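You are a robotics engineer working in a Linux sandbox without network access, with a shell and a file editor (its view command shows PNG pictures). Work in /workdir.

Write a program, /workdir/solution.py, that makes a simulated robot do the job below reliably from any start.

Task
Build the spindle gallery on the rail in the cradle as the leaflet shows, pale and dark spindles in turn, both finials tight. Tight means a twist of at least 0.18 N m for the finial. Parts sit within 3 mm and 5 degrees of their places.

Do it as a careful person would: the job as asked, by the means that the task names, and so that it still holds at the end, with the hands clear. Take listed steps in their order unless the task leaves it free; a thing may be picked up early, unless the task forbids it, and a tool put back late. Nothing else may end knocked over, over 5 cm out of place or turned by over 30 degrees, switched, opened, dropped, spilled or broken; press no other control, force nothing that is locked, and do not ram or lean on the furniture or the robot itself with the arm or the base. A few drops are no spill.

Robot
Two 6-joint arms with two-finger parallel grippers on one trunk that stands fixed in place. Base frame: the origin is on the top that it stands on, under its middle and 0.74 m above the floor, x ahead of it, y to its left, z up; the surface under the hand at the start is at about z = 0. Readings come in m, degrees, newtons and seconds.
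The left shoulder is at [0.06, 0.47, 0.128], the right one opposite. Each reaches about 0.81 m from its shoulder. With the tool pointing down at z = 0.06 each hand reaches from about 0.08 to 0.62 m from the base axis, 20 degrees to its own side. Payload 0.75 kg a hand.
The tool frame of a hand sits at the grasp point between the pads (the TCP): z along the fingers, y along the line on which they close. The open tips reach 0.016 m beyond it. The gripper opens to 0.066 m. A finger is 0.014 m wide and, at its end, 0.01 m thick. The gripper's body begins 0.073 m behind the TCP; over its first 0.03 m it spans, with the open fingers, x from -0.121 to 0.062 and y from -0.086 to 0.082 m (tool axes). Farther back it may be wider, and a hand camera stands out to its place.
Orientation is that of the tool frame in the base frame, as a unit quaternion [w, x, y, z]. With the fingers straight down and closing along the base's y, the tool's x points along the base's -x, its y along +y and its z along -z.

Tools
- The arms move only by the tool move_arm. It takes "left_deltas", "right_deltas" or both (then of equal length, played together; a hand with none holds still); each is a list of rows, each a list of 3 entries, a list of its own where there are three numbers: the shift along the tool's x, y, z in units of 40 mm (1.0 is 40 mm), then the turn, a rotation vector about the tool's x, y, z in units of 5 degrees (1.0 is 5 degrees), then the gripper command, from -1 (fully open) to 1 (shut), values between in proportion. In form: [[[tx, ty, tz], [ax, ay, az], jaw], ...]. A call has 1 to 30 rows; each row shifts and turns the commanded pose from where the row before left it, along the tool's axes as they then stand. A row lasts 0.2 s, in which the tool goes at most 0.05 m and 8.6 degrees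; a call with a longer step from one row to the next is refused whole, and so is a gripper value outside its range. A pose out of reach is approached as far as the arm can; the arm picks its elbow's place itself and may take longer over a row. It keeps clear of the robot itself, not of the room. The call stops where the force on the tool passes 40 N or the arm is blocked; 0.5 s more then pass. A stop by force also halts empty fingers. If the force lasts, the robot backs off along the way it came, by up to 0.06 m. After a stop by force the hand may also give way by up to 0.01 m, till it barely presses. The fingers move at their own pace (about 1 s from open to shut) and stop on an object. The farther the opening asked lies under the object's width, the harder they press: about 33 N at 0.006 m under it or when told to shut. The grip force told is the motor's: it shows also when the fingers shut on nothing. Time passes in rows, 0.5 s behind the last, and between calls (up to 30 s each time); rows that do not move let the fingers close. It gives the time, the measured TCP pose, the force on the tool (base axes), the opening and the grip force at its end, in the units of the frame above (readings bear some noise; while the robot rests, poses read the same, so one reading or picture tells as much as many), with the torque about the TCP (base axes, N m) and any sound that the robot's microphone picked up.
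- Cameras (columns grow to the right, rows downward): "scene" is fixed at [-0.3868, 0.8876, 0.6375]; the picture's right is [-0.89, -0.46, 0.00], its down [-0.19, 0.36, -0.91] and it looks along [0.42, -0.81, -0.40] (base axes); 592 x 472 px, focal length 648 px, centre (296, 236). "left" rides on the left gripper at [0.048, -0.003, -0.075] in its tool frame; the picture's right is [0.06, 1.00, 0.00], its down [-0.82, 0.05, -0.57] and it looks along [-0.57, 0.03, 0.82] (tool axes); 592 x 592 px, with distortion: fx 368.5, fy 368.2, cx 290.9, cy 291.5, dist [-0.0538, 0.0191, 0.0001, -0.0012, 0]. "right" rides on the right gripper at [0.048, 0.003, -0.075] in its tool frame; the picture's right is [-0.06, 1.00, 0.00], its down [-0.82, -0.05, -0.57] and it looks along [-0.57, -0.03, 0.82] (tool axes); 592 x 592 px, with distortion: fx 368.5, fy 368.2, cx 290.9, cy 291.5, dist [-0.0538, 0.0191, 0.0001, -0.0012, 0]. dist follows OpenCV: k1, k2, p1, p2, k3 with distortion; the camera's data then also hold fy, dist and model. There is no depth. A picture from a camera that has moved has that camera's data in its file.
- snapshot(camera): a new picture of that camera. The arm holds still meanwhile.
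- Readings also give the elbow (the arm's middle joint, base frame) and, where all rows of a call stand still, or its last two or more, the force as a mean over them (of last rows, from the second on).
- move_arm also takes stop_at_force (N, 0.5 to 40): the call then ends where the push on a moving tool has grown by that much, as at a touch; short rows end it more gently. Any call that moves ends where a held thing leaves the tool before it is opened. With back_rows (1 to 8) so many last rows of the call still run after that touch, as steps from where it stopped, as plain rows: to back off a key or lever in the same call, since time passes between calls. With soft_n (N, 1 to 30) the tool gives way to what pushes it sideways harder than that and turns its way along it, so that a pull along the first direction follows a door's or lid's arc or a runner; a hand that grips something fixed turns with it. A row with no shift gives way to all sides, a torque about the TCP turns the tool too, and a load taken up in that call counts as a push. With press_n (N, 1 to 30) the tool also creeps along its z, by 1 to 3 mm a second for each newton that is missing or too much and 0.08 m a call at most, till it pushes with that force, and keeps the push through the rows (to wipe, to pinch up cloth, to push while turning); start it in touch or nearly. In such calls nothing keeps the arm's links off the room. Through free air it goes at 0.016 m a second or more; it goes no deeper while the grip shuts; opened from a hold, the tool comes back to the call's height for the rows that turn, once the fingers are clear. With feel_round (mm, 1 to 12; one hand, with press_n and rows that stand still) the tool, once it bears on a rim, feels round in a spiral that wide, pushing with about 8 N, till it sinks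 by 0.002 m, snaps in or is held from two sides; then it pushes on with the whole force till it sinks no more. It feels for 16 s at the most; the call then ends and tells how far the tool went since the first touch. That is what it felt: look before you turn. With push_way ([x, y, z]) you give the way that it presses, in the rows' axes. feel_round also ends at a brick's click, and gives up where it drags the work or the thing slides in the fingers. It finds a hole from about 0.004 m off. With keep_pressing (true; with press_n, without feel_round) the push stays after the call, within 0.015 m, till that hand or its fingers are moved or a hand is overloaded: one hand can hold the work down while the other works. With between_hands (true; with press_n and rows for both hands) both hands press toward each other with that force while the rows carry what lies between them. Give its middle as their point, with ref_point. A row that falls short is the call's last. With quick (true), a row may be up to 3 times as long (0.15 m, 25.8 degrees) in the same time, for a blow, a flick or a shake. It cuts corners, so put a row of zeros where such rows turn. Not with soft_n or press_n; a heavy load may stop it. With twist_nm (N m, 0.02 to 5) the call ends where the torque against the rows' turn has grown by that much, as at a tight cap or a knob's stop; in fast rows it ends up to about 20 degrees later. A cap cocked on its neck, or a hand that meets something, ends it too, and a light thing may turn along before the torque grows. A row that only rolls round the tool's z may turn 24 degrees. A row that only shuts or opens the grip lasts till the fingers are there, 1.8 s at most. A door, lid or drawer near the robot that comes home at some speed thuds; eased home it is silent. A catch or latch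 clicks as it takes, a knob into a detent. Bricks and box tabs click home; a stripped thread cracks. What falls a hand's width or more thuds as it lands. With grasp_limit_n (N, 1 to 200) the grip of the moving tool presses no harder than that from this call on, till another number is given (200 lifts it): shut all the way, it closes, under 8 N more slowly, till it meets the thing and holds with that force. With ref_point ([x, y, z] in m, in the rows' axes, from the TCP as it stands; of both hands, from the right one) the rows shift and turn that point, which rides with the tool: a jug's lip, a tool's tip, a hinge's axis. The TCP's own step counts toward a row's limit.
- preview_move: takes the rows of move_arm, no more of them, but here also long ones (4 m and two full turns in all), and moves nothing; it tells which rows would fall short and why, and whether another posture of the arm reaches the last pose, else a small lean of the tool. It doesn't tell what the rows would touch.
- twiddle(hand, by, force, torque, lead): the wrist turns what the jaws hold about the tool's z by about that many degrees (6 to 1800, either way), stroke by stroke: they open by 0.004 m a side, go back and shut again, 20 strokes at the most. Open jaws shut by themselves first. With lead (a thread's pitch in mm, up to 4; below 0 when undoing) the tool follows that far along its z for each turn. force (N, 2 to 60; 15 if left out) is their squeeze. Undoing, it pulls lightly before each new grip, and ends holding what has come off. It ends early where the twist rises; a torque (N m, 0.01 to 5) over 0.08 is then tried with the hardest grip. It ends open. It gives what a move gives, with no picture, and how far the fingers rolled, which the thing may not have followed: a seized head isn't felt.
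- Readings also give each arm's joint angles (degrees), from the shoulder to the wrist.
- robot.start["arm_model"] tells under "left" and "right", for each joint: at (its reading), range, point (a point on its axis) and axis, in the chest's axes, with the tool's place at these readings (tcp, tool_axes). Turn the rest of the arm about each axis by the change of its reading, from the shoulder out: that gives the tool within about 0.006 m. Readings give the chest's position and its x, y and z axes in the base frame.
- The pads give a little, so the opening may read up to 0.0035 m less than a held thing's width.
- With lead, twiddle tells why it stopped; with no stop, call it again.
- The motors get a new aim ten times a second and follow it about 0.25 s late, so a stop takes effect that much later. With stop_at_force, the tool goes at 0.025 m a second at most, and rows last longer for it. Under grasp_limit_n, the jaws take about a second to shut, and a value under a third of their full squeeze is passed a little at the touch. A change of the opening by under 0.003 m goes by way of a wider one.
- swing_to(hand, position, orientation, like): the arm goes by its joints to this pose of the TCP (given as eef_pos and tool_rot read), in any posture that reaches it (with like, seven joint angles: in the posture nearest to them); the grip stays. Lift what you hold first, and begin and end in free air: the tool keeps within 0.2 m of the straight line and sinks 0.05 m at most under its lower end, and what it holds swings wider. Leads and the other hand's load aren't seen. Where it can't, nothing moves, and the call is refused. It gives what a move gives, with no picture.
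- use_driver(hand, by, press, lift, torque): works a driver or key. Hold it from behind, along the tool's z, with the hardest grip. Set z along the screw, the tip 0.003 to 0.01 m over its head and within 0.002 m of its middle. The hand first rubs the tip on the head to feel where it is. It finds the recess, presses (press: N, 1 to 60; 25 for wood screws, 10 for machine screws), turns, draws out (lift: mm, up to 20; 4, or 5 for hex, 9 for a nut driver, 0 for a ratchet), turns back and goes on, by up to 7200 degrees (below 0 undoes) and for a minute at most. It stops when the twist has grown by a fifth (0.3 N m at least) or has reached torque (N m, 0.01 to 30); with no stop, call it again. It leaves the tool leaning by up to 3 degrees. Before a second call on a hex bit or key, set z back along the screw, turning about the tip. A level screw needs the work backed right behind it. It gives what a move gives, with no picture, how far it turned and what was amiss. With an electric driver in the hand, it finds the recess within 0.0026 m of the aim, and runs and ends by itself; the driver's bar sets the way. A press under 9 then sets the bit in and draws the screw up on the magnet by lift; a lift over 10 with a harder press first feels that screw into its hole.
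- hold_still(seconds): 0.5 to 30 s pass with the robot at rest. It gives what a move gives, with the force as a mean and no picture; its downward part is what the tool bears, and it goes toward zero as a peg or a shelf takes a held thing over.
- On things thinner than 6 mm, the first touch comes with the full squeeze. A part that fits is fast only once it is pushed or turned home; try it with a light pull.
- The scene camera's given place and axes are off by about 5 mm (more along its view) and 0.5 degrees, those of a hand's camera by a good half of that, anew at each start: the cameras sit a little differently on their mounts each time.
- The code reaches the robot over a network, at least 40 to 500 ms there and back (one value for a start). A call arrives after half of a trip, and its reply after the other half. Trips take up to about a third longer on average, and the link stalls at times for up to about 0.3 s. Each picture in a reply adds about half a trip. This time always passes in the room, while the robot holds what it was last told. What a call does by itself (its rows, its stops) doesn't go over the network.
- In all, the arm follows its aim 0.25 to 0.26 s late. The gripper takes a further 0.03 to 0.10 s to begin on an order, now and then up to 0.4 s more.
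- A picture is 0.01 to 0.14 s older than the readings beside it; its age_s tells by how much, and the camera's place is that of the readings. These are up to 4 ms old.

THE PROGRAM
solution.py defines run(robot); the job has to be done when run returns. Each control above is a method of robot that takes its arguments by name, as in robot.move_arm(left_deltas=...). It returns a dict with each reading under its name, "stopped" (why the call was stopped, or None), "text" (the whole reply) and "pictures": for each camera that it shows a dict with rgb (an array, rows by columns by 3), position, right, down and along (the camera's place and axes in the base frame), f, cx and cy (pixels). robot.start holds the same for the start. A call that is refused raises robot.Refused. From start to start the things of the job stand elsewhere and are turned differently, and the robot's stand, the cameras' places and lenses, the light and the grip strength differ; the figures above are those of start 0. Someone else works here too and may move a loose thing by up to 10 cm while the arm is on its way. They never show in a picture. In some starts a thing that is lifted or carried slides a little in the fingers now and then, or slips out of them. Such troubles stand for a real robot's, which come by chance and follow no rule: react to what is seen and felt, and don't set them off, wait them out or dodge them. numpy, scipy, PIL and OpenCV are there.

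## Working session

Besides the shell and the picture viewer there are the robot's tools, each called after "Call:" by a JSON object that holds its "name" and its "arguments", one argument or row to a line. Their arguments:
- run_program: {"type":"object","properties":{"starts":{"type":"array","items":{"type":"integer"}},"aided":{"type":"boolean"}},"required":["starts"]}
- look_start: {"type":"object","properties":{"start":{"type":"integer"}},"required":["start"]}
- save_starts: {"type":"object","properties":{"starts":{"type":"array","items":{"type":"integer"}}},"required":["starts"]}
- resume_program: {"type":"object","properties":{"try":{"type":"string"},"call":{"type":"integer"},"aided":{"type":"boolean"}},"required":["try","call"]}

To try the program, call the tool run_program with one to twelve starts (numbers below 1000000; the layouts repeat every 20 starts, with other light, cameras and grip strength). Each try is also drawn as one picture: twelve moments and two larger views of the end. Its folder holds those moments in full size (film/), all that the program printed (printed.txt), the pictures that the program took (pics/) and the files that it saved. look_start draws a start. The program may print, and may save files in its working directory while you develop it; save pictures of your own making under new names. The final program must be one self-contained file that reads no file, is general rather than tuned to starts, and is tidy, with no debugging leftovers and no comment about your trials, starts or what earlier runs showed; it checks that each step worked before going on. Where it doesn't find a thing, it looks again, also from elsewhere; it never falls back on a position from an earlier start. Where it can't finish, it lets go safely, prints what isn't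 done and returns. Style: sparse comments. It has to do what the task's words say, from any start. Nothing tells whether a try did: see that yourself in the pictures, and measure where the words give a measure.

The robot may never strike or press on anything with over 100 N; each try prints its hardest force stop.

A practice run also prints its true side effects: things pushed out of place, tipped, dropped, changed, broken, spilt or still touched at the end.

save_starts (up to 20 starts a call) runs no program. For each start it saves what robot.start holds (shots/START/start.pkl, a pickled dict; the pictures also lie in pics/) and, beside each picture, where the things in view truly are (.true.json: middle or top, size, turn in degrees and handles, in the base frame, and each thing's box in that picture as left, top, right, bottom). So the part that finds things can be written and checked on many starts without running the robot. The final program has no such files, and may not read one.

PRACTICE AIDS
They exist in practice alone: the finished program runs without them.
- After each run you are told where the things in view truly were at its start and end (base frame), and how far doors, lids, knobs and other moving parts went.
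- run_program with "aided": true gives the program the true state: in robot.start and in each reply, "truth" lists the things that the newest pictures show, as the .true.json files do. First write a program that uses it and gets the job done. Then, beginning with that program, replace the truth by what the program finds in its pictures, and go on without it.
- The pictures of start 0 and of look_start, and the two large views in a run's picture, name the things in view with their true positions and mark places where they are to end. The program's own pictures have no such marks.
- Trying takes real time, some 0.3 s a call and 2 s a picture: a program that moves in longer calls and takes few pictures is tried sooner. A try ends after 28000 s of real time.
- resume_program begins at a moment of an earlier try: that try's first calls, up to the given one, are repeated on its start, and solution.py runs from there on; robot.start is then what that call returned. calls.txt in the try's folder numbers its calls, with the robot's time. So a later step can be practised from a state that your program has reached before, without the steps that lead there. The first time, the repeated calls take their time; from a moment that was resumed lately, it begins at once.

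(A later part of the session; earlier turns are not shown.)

Call:
{"name": "run_program", "arguments": {
  "starts": [100,101,102,103,104,105,106,107,108,109,110,111]
}}

```text
start 100: the program ran to its end; ended at 313 s after 193 calls; force stops 0; side effects: none; picture: runs/017_start100/film.png
truly, at the start (base frame, m): top rail middle [0.324, -0.176, 0.008], turned -102.0 degrees; pale spindle middle [0.158, 0.213, 0.047], turned -65.0 degrees; dark spindle middle [0.188, 0.147, 0.047], turned -65.0 degrees; pale spindle middle [0.173, 0.18, 0.047], turned -65.0 degrees; dark spindle middle [0.203, 0.114, 0.047], turned -65.0 degrees; pale spindle middle [0.239, 0.17, 0.047], turned -65.0 degrees; dark spindle middle [0.209, 0.236, 0.047], turned -65.0 degrees; pale spindle middle [0.224, 0.203, 0.047], turned -65.0 degrees; corner post middle [0.218, -0.329, 0.054], turned -125.0 degrees; corner post middle [0.177, -0.386, 0.054], turned -125.0 degrees; finial middle [0.057, -0.258, 0.018], turned 67.0 degrees; finial middle [0.124, -0.104, 0.018], turned -138.0 degrees; bottom rail middle [0.24, -0.088, 0.018], turned -90.0 degrees; leaflet middle [0.512, -0.12, 0.133], turned -90.0 degrees; spindle rack middle [0.206, 0.175, 0.01], turned -65.0 degrees; post rack middle [0.197, -0.357, 0.01], turned -125.0 degrees
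truly, at the end (base frame, m): top rail middle [0.324, -0.176, 0.008], turned -102.0 degrees; pale spindle middle [0.158, 0.213, 0.047], turned -65.0 degrees; dark spindle middle [0.188, 0.147, 0.047], turned -65.0 degrees; pale spindle middle [0.173, 0.18, 0.047], turned -65.0 degrees; dark spindle middle [0.203, 0.114, 0.047], turned -65.0 degrees; pale spindle middle [0.239, 0.17, 0.047], turned -65.0 degrees; dark spindle middle [0.209, 0.236, 0.047], turned -65.0 degrees; pale spindle middle [0.224, 0.203, 0.047], turned -65.0 degrees; corner post middle [0.24, 0.04, 0.062], turned -92.0 degrees; corner post middle [0.176, -0.386, 0.054], turned -124.0 degrees; finial middle [0.057, -0.258, 0.018], turned 67.0 degrees; finial middle [0.24, 0.04, 0.117], turned -122.0 degrees; post rack middle [0.196, -0.357, 0.01], turned -124.0 degrees; spindle rack middle [0.206, 0.175, 0.01], turned -65.0 degrees; guide disc middle [0.31, -0.818, 0.006], turned -90.0 degrees; leaflet middle [0.512, -0.12, 0.133], turned -90.0 degrees
! FAULT [('finial', 'low')] /workdir/runs/017_start100
! shifted 15 post held 0.83 [-0.  -0.  -1.9 -0.1 -0.5 -0. ]
! let go at [122. -97.  74.]
! Trouble: rehearsal
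real 516 cpu 37 looks 63

start 101: the program ran to its end; ended at 169 s after 71 calls; force stops 0; side effects: none; picture: runs/017_start101/film.png
truly, at the start (base frame, m): top rail middle [0.319, -0.037, 0.008], turned -91.0 degrees; pale spindle middle [0.202, 0.267, 0.047], turned -57.0 degrees; dark spindle middle [0.242, 0.207, 0.047], turned -57.0 degrees; pale spindle middle [0.222, 0.237, 0.047], turned -57.0 degrees; dark spindle middle [0.261, 0.177, 0.047], turned -57.0 degrees; pale spindle middle [0.289, 0.238, 0.047], turned -57.0 degrees; dark spindle middle [0.249, 0.298, 0.047], turned -57.0 degrees; pale spindle middle [0.269, 0.268, 0.047], turned -57.0 degrees; corner post middle [0.266, -0.328, 0.054], turned -94.0 degrees; corner post middle [0.261, -0.397, 0.054], turned -94.0 degrees; finial middle [0.352, -0.261, 0.018], turned -21.0 degrees; finial middle [0.38, -0.338, 0.018], turned 8.0 degrees; spindle rack middle [0.255, 0.237, 0.01], turned -57.0 degrees; bottom rail middle [0.24, -0.088, 0.018], turned -90.0 degrees; leaflet middle [0.492, -0.085, 0.133], turned -92.0 degrees; post rack middle [0.263, -0.363, 0.01], turned -94.0 degrees
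truly, at the end (base frame, m): top rail middle [0.319, -0.037, 0.008], turned -91.0 degrees; pale spindle middle [0.202, 0.268, 0.047], turned -57.0 degrees; dark spindle middle [0.242, 0.207, 0.047], turned -57.0 degrees; pale spindle middle [0.222, 0.237, 0.047], turned -57.0 degrees; dark spindle middle [0.261, 0.177, 0.047], turned -57.0 degrees; pale spindle middle [0.289, 0.238, 0.047], turned -57.0 degrees; dark spindle middle [0.233, -0.14, 0.057], turned -9.0 degrees; pale spindle middle [0.269, 0.268, 0.047], turned -57.0 degrees; corner post middle [0.266, -0.328, 0.054], turned -94.0 degrees; corner post middle [0.261, -0.397, 0.054], turned -94.0 degrees; finial middle [0.352, -0.261, 0.018], turned -21.0 degrees; finial middle [0.38, -0.338, 0.018], turned 8.0 degrees; post rack middle [0.263, -0.363, 0.01], turned -94.0 degrees; spindle rack middle [0.255, 0.238, 0.01], turned -57.0 degrees; guide disc middle [0.31, -0.818, 0.006], turned -90.0 degrees
! FAULT [('dark', 'hover')] /workdir/runs/017_start101
! let go at [ 236. -147.   85.]
! Trouble: rehearsal
real 306 cpu 46 looks 25

start 102: the program ran to its end; ended at 174 s after 100 calls; force stops 0; side effects: none; picture: runs/017_start102/film.png
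truly, at the start (base frame, m): top rail middle [0.458, -0.118, 0.008], turned -85.0 degrees; pale spindle middle [0.266, 0.274, 0.047], turned -122.0 degrees; dark spindle middle [0.228, 0.213, 0.047], turned -122.0 degrees; pale spindle middle [0.247, 0.244, 0.047], turned -122.0 degrees; dark spindle middle [0.209, 0.183, 0.047], turned -122.0 degrees; pale spindle middle [0.275, 0.184, 0.047], turned -122.0 degrees; dark spindle middle [0.314, 0.244, 0.047], turned -122.0 degrees; pale spindle middle [0.294, 0.214, 0.047], turned -122.0 degrees; corner post middle [0.406, -0.37, 0.054], turned -117.0 degrees; corner post middle [0.374, -0.432, 0.054], turned -117.0 degrees; finial middle [0.221, -0.45, 0.018], turned 32.0 degrees; finial middle [0.168, -0.274, 0.018], turned 161.0 degrees; spindle rack middle [0.261, 0.214, 0.01], turned -122.0 degrees; bottom rail middle [0.34, -0.088, 0.018], turned -90.0 degrees; leaflet middle [0.603, -0.117, 0.133], turned -91.0 degrees; post rack middle [0.39, -0.401, 0.01], turned -117.0 degrees
truly, at the end (base frame, m): top rail middle [0.458, -0.118, 0.008], turned -85.0 degrees; pale spindle middle [0.266, 0.274, 0.047], turned -122.0 degrees; dark spindle middle [0.228, 0.213, 0.047], turned -122.0 degrees; pale spindle middle [0.247, 0.244, 0.047], turned -122.0 degrees; dark spindle middle [0.34, -0.148, 0.055], turned -107.0 degrees; pale spindle middle [0.275, 0.183, 0.047], turned -122.0 degrees; dark spindle middle [0.313, 0.244, 0.047], turned -122.0 degrees; pale spindle middle [0.294, 0.214, 0.047], turned -122.0 degrees; corner post middle [0.406, -0.37, 0.054], turned -117.0 degrees; corner post middle [0.374, -0.432, 0.054], turned -117.0 degrees; finial middle [0.221, -0.45, 0.018], turned 32.0 degrees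; finial middle [0.168, -0.274, 0.018], turned 161.0 degrees; post rack middle [0.39, -0.401, 0.01], turned -117.0 degrees; spindle rack middle [0.261, 0.214, 0.01], turned -122.0 degrees
! FAULT [('dark', 'high')] /workdir/runs/017_start102
! let go at [210. 189. 152.]
! Trouble: rehearsal
! retry dark 9.7
! retry dark 9.7
real 333 cpu 34 looks 39

start 103: the program ran to its end; ended at 199 s after 86 calls; force stops 0; side effects: none; picture: runs/017_start103/film.png
truly, at the start (base frame, m): top rail middle [0.365, -0.194, 0.008], turned -92.0 degrees; pale spindle middle [0.314, 0.263, 0.047], turned -91.0 degrees; dark spindle middle [0.313, 0.191, 0.047], turned -91.0 degrees; pale spindle middle [0.313, 0.227, 0.047], turned -91.0 degrees; dark spindle middle [0.312, 0.155, 0.047], turned -91.0 degrees; pale spindle middle [0.369, 0.19, 0.047], turned -91.0 degrees; dark spindle middle [0.37, 0.262, 0.047], turned -91.0 degrees; pale spindle middle [0.369, 0.226, 0.047], turned -91.0 degrees; corner post middle [0.288, -0.353, 0.054], turned -116.0 degrees; corner post middle [0.257, -0.416, 0.054], turned -116.0 degrees; finial middle [0.153, -0.108, 0.018], turned -19.0 degrees; finial middle [0.5, -0.364, 0.018], turned 175.0 degrees; spindle rack middle [0.341, 0.209, 0.01], turned -91.0 degrees; bottom rail middle [0.29, -0.088, 0.018], turned -90.0 degrees; leaflet middle [0.523, 0.04, 0.133], turned -86.0 degrees; post rack middle [0.272, -0.385, 0.01], turned -116.0 degrees
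truly, at the end (base frame, m): top rail middle [0.365, -0.194, 0.008], turned -92.0 degrees; pale spindle middle [0.29, -0.178, 0.055], turned -106.0 degrees; dark spindle middle [0.311, 0.191, 0.047], turned -90.0 degrees; pale spindle middle [0.311, 0.227, 0.047], turned -90.0 degrees; dark spindle middle [0.311, 0.155, 0.047], turned -90.0 degrees; pale spindle middle [0.367, 0.192, 0.047], turned -90.0 degrees; dark spindle middle [0.367, 0.264, 0.047], turned -90.0 degrees; pale spindle middle [0.367, 0.228, 0.047], turned -90.0 degrees; corner post middle [0.288, -0.353, 0.054], turned -116.0 degrees; corner post middle [0.257, -0.416, 0.054], turned -116.0 degrees; finial middle [0.153, -0.108, 0.018], turned -19.0 degrees; finial middle [0.5, -0.364, 0.018], turned 175.0 degrees; post rack middle [0.272, -0.385, 0.01], turned -116.0 degrees; spindle rack middle [0.339, 0.209, 0.01], turned -90.0 degrees
! FAULT [('pale', 'low')] /workdir/runs/017_start103
! let go at [303. 260. 101.]
! Trouble: rehearsal
real 377 cpu 72 looks 34

start 104: the program ran to its end; ended at 1019 s after 331 calls; force stops 0; side effects: none; picture: runs/017_start104/film.png
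truly, at the start (base frame, m): top rail middle [0.389, -0.061, 0.008], turned -92.0 degrees; pale spindle middle [0.204, 0.305, 0.047], turned -51.0 degrees; dark spindle middle [0.249, 0.249, 0.047], turned -51.0 degrees; pale spindle middle [0.226, 0.277, 0.047], turned -51.0 degrees; dark spindle middle [0.271, 0.221, 0.047], turned -51.0 degrees; pale spindle middle [0.292, 0.284, 0.047], turned -51.0 degrees; dark spindle middle [0.247, 0.34, 0.047], turned -51.0 degrees; pale spindle middle [0.27, 0.312, 0.047], turned -51.0 degrees; corner post middle [0.2, -0.299, 0.054], turned -59.0 degrees; corner post middle [0.236, -0.359, 0.054], turned -59.0 degrees; finial middle [0.181, -0.166, 0.018], turned 109.0 degrees; finial middle [0.428, -0.401, 0.018], turned -25.0 degrees; bottom rail middle [0.29, -0.038, 0.018], turned -90.0 degrees; spindle rack middle [0.259, 0.28, 0.01], turned -51.0 degrees; leaflet middle [0.539, -0.035, 0.133], turned -94.0 degrees; post rack middle [0.218, -0.329, 0.01], turned -59.0 degrees
truly, at the end (base frame, m): top rail middle [0.389, -0.061, 0.008], turned -92.0 degrees; pale spindle middle [0.203, 0.305, 0.047], turned -51.0 degrees; dark spindle middle [0.248, 0.249, 0.047], turned -51.0 degrees; pale spindle middle [0.226, 0.277, 0.047], turned -51.0 degrees; dark spindle middle [0.271, 0.221, 0.047], turned -51.0 degrees; pale spindle middle [0.292, 0.284, 0.047], turned -51.0 degrees; dark spindle middle [0.268, 0.124, 0.056], turned -51.0 degrees; pale spindle middle [0.27, 0.312, 0.047], turned -51.0 degrees; corner post middle [0.236, -0.359, 0.054], turned -59.0 degrees; finial middle [0.181, -0.166, 0.018], turned 109.0 degrees; finial middle [0.428, -0.401, 0.018], turned -25.0 degrees; post rack middle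 [0.218, -0.329, 0.01], turned -59.0 degrees; spindle rack middle [0.259, 0.281, 0.01], turned -51.0 degrees; guide disc middle [0.36, -0.768, 0.006], turned -90.0 degrees
! FAULT [('dark', 'mid')] /workdir/runs/017_start104
! let go at [273. 127. 164.]
! Trouble: rehearsal
! Trouble: the dark is nowhere to be seen
! Trouble: the dark is nowhere to be seen
! Trouble: the dark is nowhere to be seen
! Trouble: the dark is nowhere to be seen
! Trouble: the dark is nowhere to be seen
! Trouble: the dark is nowhere to be seen
Not done: dark
real 1391 cpu 417 looks 128

start 105: the program ran to its end; ended at 300 s after 189 calls; force stops 0; side effects: none; picture: runs/017_start105/film.png
truly, at the start (base frame, m): top rail middle [0.435, -0.24, 0.008], turned -101.0 degrees; pale spindle middle [0.369, 0.213, 0.047], turned -67.0 degrees; dark spindle middle [0.397, 0.147, 0.047], turned -67.0 degrees; pale spindle middle [0.383, 0.18, 0.047], turned -67.0 degrees; dark spindle middle [0.411, 0.114, 0.047], turned -67.0 degrees; pale spindle middle [0.448, 0.169, 0.047], turned -67.0 degrees; dark spindle middle [0.42, 0.235, 0.047], turned -67.0 degrees; pale spindle middle [0.434, 0.202, 0.047], turned -67.0 degrees; corner post middle [0.289, -0.364, 0.054], turned -70.0 degrees; corner post middle [0.313, -0.43, 0.054], turned -70.0 degrees; finial middle [0.153, -0.251, 0.018], turned -112.0 degrees; finial middle [0.165, -0.103, 0.018], turned -31.0 degrees; spindle rack middle [0.416, 0.174, 0.01], turned -67.0 degrees; bottom rail middle [0.34, -0.088, 0.018], turned -90.0 degrees; post rack middle [0.301, -0.397, 0.01], turned -70.0 degrees; leaflet middle [0.608, -0.106, 0.133], turned -92.0 degrees
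truly, at the end (base frame, m): top rail middle [0.435, -0.24, 0.008], turned -101.0 degrees; pale spindle middle [0.369, 0.213, 0.047], turned -67.0 degrees; dark spindle middle [0.397, 0.147, 0.047], turned -67.0 degrees; pale spindle middle [0.383, 0.18, 0.047], turned -67.0 degrees; dark spindle middle [0.411, 0.114, 0.047], turned -67.0 degrees; pale spindle middle [0.448, 0.169, 0.047], turned -67.0 degrees; dark spindle middle [0.42, 0.235, 0.047], turned -67.0 degrees; pale spindle middle [0.434, 0.202, 0.047], turned -67.0 degrees; corner post middle [0.34, 0.04, 0.062], turned -1.0 degrees; corner post middle [0.313, -0.43, 0.054], turned -70.0 degrees; finial middle [0.34, 0.04, 0.117], turned -51.0 degrees; finial middle [0.27, -0.123, 0.014], turned 30.0 degrees; post rack middle [0.301, -0.397, 0.01], turned -70.0 degrees; spindle rack middle [0.416, 0.174, 0.01], turned -67.0 degrees
! FAULT [('finial', 'low')] /workdir/runs/017_start105
! let go at [164. -98.  71.]
! Trouble: rehearsal
real 529 cpu 52 looks 63

start 106: the program ran to its end; ended at 1112 s after 322 calls; force stops 0; side effects: none; picture: runs/017_start106/film.png
truly, at the start (base frame, m): top rail middle [0.292, -0.083, 0.008], turned -106.0 degrees; pale spindle middle [0.06, 0.341, 0.047], turned -98.0 degrees; dark spindle middle [0.05, 0.269, 0.047], turned -98.0 degrees; pale spindle middle [0.055, 0.305, 0.047], turned -98.0 degrees; dark spindle middle [0.045, 0.234, 0.047], turned -98.0 degrees; pale spindle middle [0.105, 0.262, 0.047], turned -98.0 degrees; dark spindle middle [0.115, 0.333, 0.047], turned -98.0 degrees; pale spindle middle [0.11, 0.297, 0.047], turned -98.0 degrees; corner post middle [0.181, -0.276, 0.054], turned -85.0 degrees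; corner post middle [0.186, -0.346, 0.054], turned -85.0 degrees; finial middle [0.019, -0.287, 0.018], turned 35.0 degrees; finial middle [0.284, -0.466, 0.018], turned 27.0 degrees; leaflet middle [0.462, -0.062, 0.133], turned -89.0 degrees; bottom rail middle [0.19, -0.038, 0.018], turned -90.0 degrees; spindle rack middle [0.08, 0.283, 0.01], turned -98.0 degrees; post rack middle [0.184, -0.311, 0.01], turned -85.0 degrees
truly, at the end (base frame, m): top rail middle [0.292, -0.083, 0.008], turned -106.0 degrees; pale spindle middle [0.06, 0.341, 0.047], turned -98.0 degrees; dark spindle middle [0.05, 0.269, 0.047], turned -98.0 degrees; pale spindle middle [0.055, 0.305, 0.047], turned -98.0 degrees; dark spindle middle [0.045, 0.234, 0.047], turned -98.0 degrees; pale spindle middle [0.093, 0.225, 0.026], turned 160.0 degrees; dark spindle middle [0.115, 0.333, 0.047], turned -98.0 degrees; pale spindle middle [0.11, 0.297, 0.047], turned -98.0 degrees; corner post middle [0.181, -0.276, 0.054], turned -85.0 degrees; corner post middle [0.186, -0.346, 0.054], turned -85.0 degrees; finial middle [0.019, -0.287, 0.018], turned 35.0 degrees; finial middle [0.284, -0.466, 0.018], turned 27.0 degrees; post rack middle [0.184, -0.311, 0.01], turned -85.0 degrees; spindle rack middle [0.08, 0.283, 0.01], turned -98.0 degrees
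! FAULT [('pale', 'high')] /workdir/runs/017_start106
! let go at [110. 259. 141.]
! Trouble: rehearsal
! Trouble: the pale is nowhere to be seen
! Trouble: the pale is nowhere to be seen
! Trouble: the pale is nowhere to be seen
! Trouble: the pale is nowhere to be seen
! Trouble: the pale is nowhere to be seen
! Trouble: the pale is nowhere to be seen
Not done: pale
real 1674 cpu 634 looks 128

start 107: the program ran to its end; ended at 182 s after 101 calls; force stops 0; side effects: none; picture: runs/017_start107/film.png
truly, at the start (base frame, m): top rail middle [0.38, 0.059, 0.008], turned -93.0 degrees; pale spindle middle [0.239, 0.402, 0.047], turned -89.0 degrees; dark spindle middle [0.24, 0.33, 0.047], turned -89.0 degrees; pale spindle middle [0.239, 0.366, 0.047], turned -89.0 degrees; dark spindle middle [0.24, 0.294, 0.047], turned -89.0 degrees; pale spindle middle [0.296, 0.331, 0.047], turned -89.0 degrees; dark spindle middle [0.295, 0.403, 0.047], turned -89.0 degrees; pale spindle middle [0.295, 0.367, 0.047], turned -89.0 degrees; corner post middle [0.252, -0.218, 0.054], turned -124.0 degrees; corner post middle [0.213, -0.276, 0.054], turned -124.0 degrees; finial middle [0.274, -0.39, 0.018], turned -53.0 degrees; finial middle [0.125, -0.337, 0.018], turned -67.0 degrees; bottom rail middle [0.29, 0.012, 0.018], turned -90.0 degrees; leaflet middle [0.538, -0.065, 0.133], turned -85.0 degrees; post rack middle [0.232, -0.247, 0.01], turned -124.0 degrees; spindle rack middle [0.267, 0.348, 0.01], turned -89.0 degrees
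truly, at the end (base frame, m): top rail middle [0.38, 0.059, 0.008], turned -93.0 degrees; pale spindle middle [0.239, 0.402, 0.047], turned -89.0 degrees; dark spindle middle [0.24, 0.33, 0.047], turned -89.0 degrees; pale spindle middle [0.239, 0.366, 0.047], turned -89.0 degrees; dark spindle middle [0.24, 0.294, 0.047], turned -89.0 degrees; pale spindle middle [0.296, 0.331, 0.047], turned -89.0 degrees; dark spindle middle [0.295, 0.403, 0.047], turned -89.0 degrees; pale spindle middle [0.295, 0.367, 0.047], turned -89.0 degrees; corner post middle [0.288, 0.212, 0.011], turned 165.0 degrees; corner post middle [0.29, 0.139, 0.062], turned 180.0 degrees; finial middle [0.274, -0.39, 0.018], turned -53.0 degrees; finial middle [0.125, -0.337, 0.018], turned -67.0 degrees; spindle rack middle [0.267, 0.348, 0.01], turned -89.0 degrees; post rack middle [0.232, -0.248, 0.01], turned -124.0 degrees; guide disc middle [0.36, -0.718, 0.006], turned -90.0 degrees; rubber drum middle [0.36, -0.818, 0.025], turned -90.0 degrees
! FAULT [('post', 'hover')] /workdir/runs/017_start107
! let go at [295. 140.  95.]
! Trouble: rehearsal
! Trouble: the post rack is not where it was
! shifted 32 post  0.86 [ 0.6  0.1 -0.8 -0.2  0.5 -0. ]
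real 295 cpu 31 looks 32

start 108: the program ran to its end; ended at 198 s after 104 calls; force stops 0; side effects: none; picture: runs/017_start108/film.png
truly, at the start (base frame, m): top rail middle [0.375, -0.046, 0.008], turned -86.0 degrees; pale spindle middle [0.283, 0.3, 0.047], turned -88.0 degrees; dark spindle middle [0.285, 0.228, 0.047], turned -88.0 degrees; pale spindle middle [0.284, 0.264, 0.047], turned -88.0 degrees; dark spindle middle [0.286, 0.192, 0.047], turned -88.0 degrees; pale spindle middle [0.341, 0.23, 0.047], turned -88.0 degrees; dark spindle middle [0.339, 0.302, 0.047], turned -88.0 degrees; pale spindle middle [0.34, 0.266, 0.047], turned -88.0 degrees; corner post middle [0.237, -0.296, 0.054], turned -87.0 degrees; corner post middle [0.241, -0.366, 0.054], turned -87.0 degrees; finial middle [0.523, -0.223, 0.018], turned -44.0 degrees; finial middle [0.069, -0.137, 0.018], turned 175.0 degrees; spindle rack middle [0.312, 0.247, 0.01], turned -88.0 degrees; bottom rail middle [0.29, -0.038, 0.018], turned -90.0 degrees; leaflet middle [0.526, 0.069, 0.133], turned -89.0 degrees; post rack middle [0.239, -0.331, 0.01], turned -87.0 degrees
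truly, at the end (base frame, m): top rail middle [0.375, -0.046, 0.008], turned -86.0 degrees; pale spindle middle [0.268, 0.299, 0.047], turned -83.0 degrees; dark spindle middle [0.277, 0.227, 0.047], turned -82.0 degrees; pale spindle middle [0.272, 0.263, 0.047], turned -84.0 degrees; dark spindle middle [0.29, -0.098, 0.055], turned 135.0 degrees; pale spindle middle [0.332, 0.235, 0.047], turned -83.0 degrees; dark spindle middle [0.411, 0.352, 0.007], turned 41.0 degrees; pale spindle middle [0.328, 0.27, 0.047], turned -83.0 degrees; corner post middle [0.237, -0.296, 0.054], turned -87.0 degrees; corner post middle [0.241, -0.366, 0.054], turned -87.0 degrees; finial middle [0.523, -0.223, 0.018], turned -44.0 degrees; finial middle [0.069, -0.137, 0.018], turned 175.0 degrees; post rack middle [0.239, -0.331, 0.01], turned -87.0 degrees; spindle rack middle [0.302, 0.249, 0.01], turned -83.0 degrees; guide disc middle [0.36, -0.768, 0.006], turned -90.0 degrees
! FAULT [('dark', 'low')] /workdir/runs/017_start108
! let go at [340. 300. 102.]
! Trouble: rehearsal
! Trouble: the spindle rack is not where it was
! Trouble: the fingers missed the dark
real 316 cpu 40 looks 38

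start 109: the program ran to its end; ended at 362 s after 196 calls; force stops 0; side effects: none; picture: runs/017_start109/film.png
truly, at the start (base frame, m): top rail middle [0.123, 0.194, 0.008], turned 68.0 degrees; pale spindle middle [0.323, 0.327, 0.047], turned -93.0 degrees; dark spindle middle [0.319, 0.255, 0.047], turned -93.0 degrees; pale spindle middle [0.321, 0.291, 0.047], turned -93.0 degrees; dark spindle middle [0.317, 0.219, 0.047], turned -93.0 degrees; pale spindle middle [0.375, 0.252, 0.047], turned -93.0 degrees; dark spindle middle [0.379, 0.324, 0.047], turned -93.0 degrees; pale spindle middle [0.377, 0.288, 0.047], turned -93.0 degrees; corner post middle [0.393, -0.205, 0.054], turned -87.0 degrees; corner post middle [0.397, -0.275, 0.054], turned -87.0 degrees; finial middle [0.191, -0.207, 0.018], turned 64.0 degrees; finial middle [0.192, -0.083, 0.018], turned 42.0 degrees; bottom rail middle [0.29, 0.012, 0.018], turned -90.0 degrees; leaflet middle [0.529, 0.064, 0.133], turned -86.0 degrees; post rack middle [0.395, -0.24, 0.01], turned -87.0 degrees; spindle rack middle [0.348, 0.272, 0.01], turned -93.0 degrees
truly, at the end (base frame, m): top rail middle [0.123, 0.194, 0.008], turned 68.0 degrees; pale spindle middle [0.323, 0.327, 0.047], turned -93.0 degrees; dark spindle middle [0.319, 0.255, 0.047], turned -93.0 degrees; pale spindle middle [0.321, 0.291, 0.047], turned -93.0 degrees; dark spindle middle [0.317, 0.219, 0.047], turned -93.0 degrees; pale spindle middle [0.375, 0.252, 0.047], turned -93.0 degrees; dark spindle middle [0.379, 0.324, 0.047], turned -93.0 degrees; pale spindle middle [0.377, 0.288, 0.047], turned -93.0 degrees; corner post middle [0.29, 0.14, 0.062], turned -1.0 degrees; corner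 post middle [0.397, -0.275, 0.054], turned -86.0 degrees; finial middle [0.29, 0.14, 0.117], turned 96.0 degrees; finial middle [0.131, 0.038, 0.014], turned -110.0 degrees; spindle rack middle [0.348, 0.272, 0.01], turned -93.0 degrees; post rack middle [0.394, -0.24, 0.01], turned -86.0 degrees; guide disc middle [0.36, -0.718, 0.006], turned -90.0 degrees; rubber drum middle [0.36, -0.818, 0.025], turned -90.0 degrees
! FAULT [('finial', 'mid')] /workdir/runs/017_start109
! let go at [233.  30. 169.]
! Trouble: rehearsal
real 560 cpu 43 looks 64

start 110: the program ran to its end; ended at 558 s after 274 calls; force stops 0; side effects: none; picture: runs/017_start110/film.png
truly, at the start (base frame, m): top rail middle [0.444, 0.064, 0.008], turned 91.0 degrees; pale spindle middle [0.323, 0.252, 0.047], turned -85.0 degrees; dark spindle middle [0.329, 0.181, 0.047], turned -85.0 degrees; pale spindle middle [0.326, 0.217, 0.047], turned -85.0 degrees; dark spindle middle [0.332, 0.145, 0.047], turned -85.0 degrees; pale spindle middle [0.385, 0.186, 0.047], turned -85.0 degrees; dark spindle middle [0.378, 0.257, 0.047], turned -85.0 degrees; pale spindle middle [0.382, 0.222, 0.047], turned -85.0 degrees; corner post middle [0.341, -0.375, 0.054], turned -106.0 degrees; corner post middle [0.321, -0.442, 0.054], turned -106.0 degrees; finial middle [0.242, -0.081, 0.018], turned -104.0 degrees; finial middle [0.174, -0.188, 0.018], turned 144.0 degrees; bottom rail middle [0.34, -0.088, 0.018], turned -90.0 degrees; spindle rack middle [0.355, 0.201, 0.01], turned -85.0 degrees; leaflet middle [0.589, -0.114, 0.133], turned -90.0 degrees; post rack middle [0.331, -0.409, 0.01], turned -106.0 degrees
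truly, at the end (base frame, m): top rail middle [0.444, 0.064, 0.008], turned 91.0 degrees; pale spindle middle [0.323, 0.252, 0.047], turned -85.0 degrees; dark spindle middle [0.329, 0.181, 0.047], turned -85.0 degrees; pale spindle middle [0.326, 0.217, 0.047], turned -85.0 degrees; dark spindle middle [0.332, 0.145, 0.047], turned -85.0 degrees; pale spindle middle [0.385, 0.186, 0.047], turned -85.0 degrees; dark spindle middle [0.378, 0.257, 0.047], turned -85.0 degrees; pale spindle middle [0.382, 0.222, 0.047], turned -85.0 degrees; corner post middle [0.341, -0.375, 0.054], turned -106.0 degrees; corner post middle [0.34, 0.041, 0.062], turned -2.0 degrees; finial middle [0.165, 0.004, 0.014], turned -141.0 degrees; finial middle [0.34, 0.041, 0.117], turned 178.0 degrees; post rack middle [0.331, -0.409, 0.01], turned -106.0 degrees; spindle rack middle [0.355, 0.201, 0.01], turned -85.0 degrees
! FAULT [('finial', 'mid')] /workdir/runs/017_start110
! let go at [210. -23. 163.]
! Trouble: rehearsal
! shifted 32 finial held 0.59 [ 4.3  0.1 -4.2 -0.4 -4.5 -0. ]
! shifted 40 finial held 0.65 [-6.9  1.8  8.1 -0.4 -9.7  0.1]
! shifted 42 finial held 0.56 [-1.9 -1.2  3.9  0.1  5.5 -0. ]
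! shifted 43 finial held 0.67 [ 2.4  1.2 -3.9 -0.2 -6.1  0. ]
! shifted 44 finial held 0.6 [-1.6 -1.   2.7  0.2  2.8  0. ]
! shifted 46 finial held 0.63 [ 4.2  0.9 -3.2 -0.3 -6.7 -0. ]
! Trouble: the rail is not where it was expected
! Trouble: the finial is not on its stud
! shifted 73 finial held 0.81 [-0.2 -0.   0.8 -0.3  5.1  0. ]
! retry finial 9.7
real 823 cpu 86 looks 94

start 111: the program ran to its end; ended at 403 s after 195 calls; force stops 0; side effects: none; picture: runs/017_start111/film.png
truly, at the start (base frame, m): top rail middle [0.298, -0.012, 0.008], turned -95.0 degrees; pale spindle middle [0.048, 0.228, 0.047], turned -94.0 degrees; dark spindle middle [0.043, 0.156, 0.047], turned -94.0 degrees; pale spindle middle [0.045, 0.192, 0.047], turned -94.0 degrees; dark spindle middle [0.04, 0.12, 0.047], turned -94.0 degrees; pale spindle middle [0.099, 0.153, 0.047], turned -94.0 degrees; dark spindle middle [0.103, 0.225, 0.047], turned -94.0 degrees; pale spindle middle [0.101, 0.189, 0.047], turned -94.0 degrees; corner post middle [0.212, -0.324, 0.054], turned -119.0 degrees; corner post middle [0.178, -0.385, 0.054], turned -119.0 degrees; finial middle [0.329, -0.338, 0.018], turned -167.0 degrees; finial middle [0.002, -0.321, 0.018], turned -34.0 degrees; leaflet middle [0.442, -0.054, 0.133], turned -92.0 degrees; post rack middle [0.195, -0.354, 0.01], turned -119.0 degrees; bottom rail middle [0.19, -0.088, 0.018], turned -90.0 degrees; spindle rack middle [0.072, 0.172, 0.01], turned -94.0 degrees
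truly, at the end (base frame, m): top rail middle [0.298, -0.012, 0.008], turned -95.0 degrees; pale spindle middle [0.048, 0.228, 0.047], turned -94.0 degrees; dark spindle middle [0.043, 0.156, 0.047], turned -94.0 degrees; pale spindle middle [0.045, 0.192, 0.047], turned -94.0 degrees; dark spindle middle [0.04, 0.12, 0.047], turned -94.0 degrees; pale spindle middle [0.099, 0.153, 0.047], turned -94.0 degrees; dark spindle middle [0.103, 0.225, 0.047], turned -94.0 degrees; pale spindle middle [0.101, 0.189, 0.047], turned -94.0 degrees; corner post middle [0.19, 0.04, 0.062], turned -92.0 degrees; corner post middle [0.178, -0.385, 0.054], turned -119.0 degrees; finial middle [0.329, -0.338, 0.018], turned -167.0 degrees; finial middle [0.19, 0.04, 0.117], turned -22.0 degrees; post rack middle [0.195, -0.355, 0.01], turned -119.0 degrees; guide disc middle [0.26, -0.818, 0.006], turned -90.0 degrees
! FAULT [('finial', 'mid')] /workdir/runs/017_start111
! let go at [  91. -138.  162.]
! Trouble: rehearsal
real 552 cpu 40 looks 63
```

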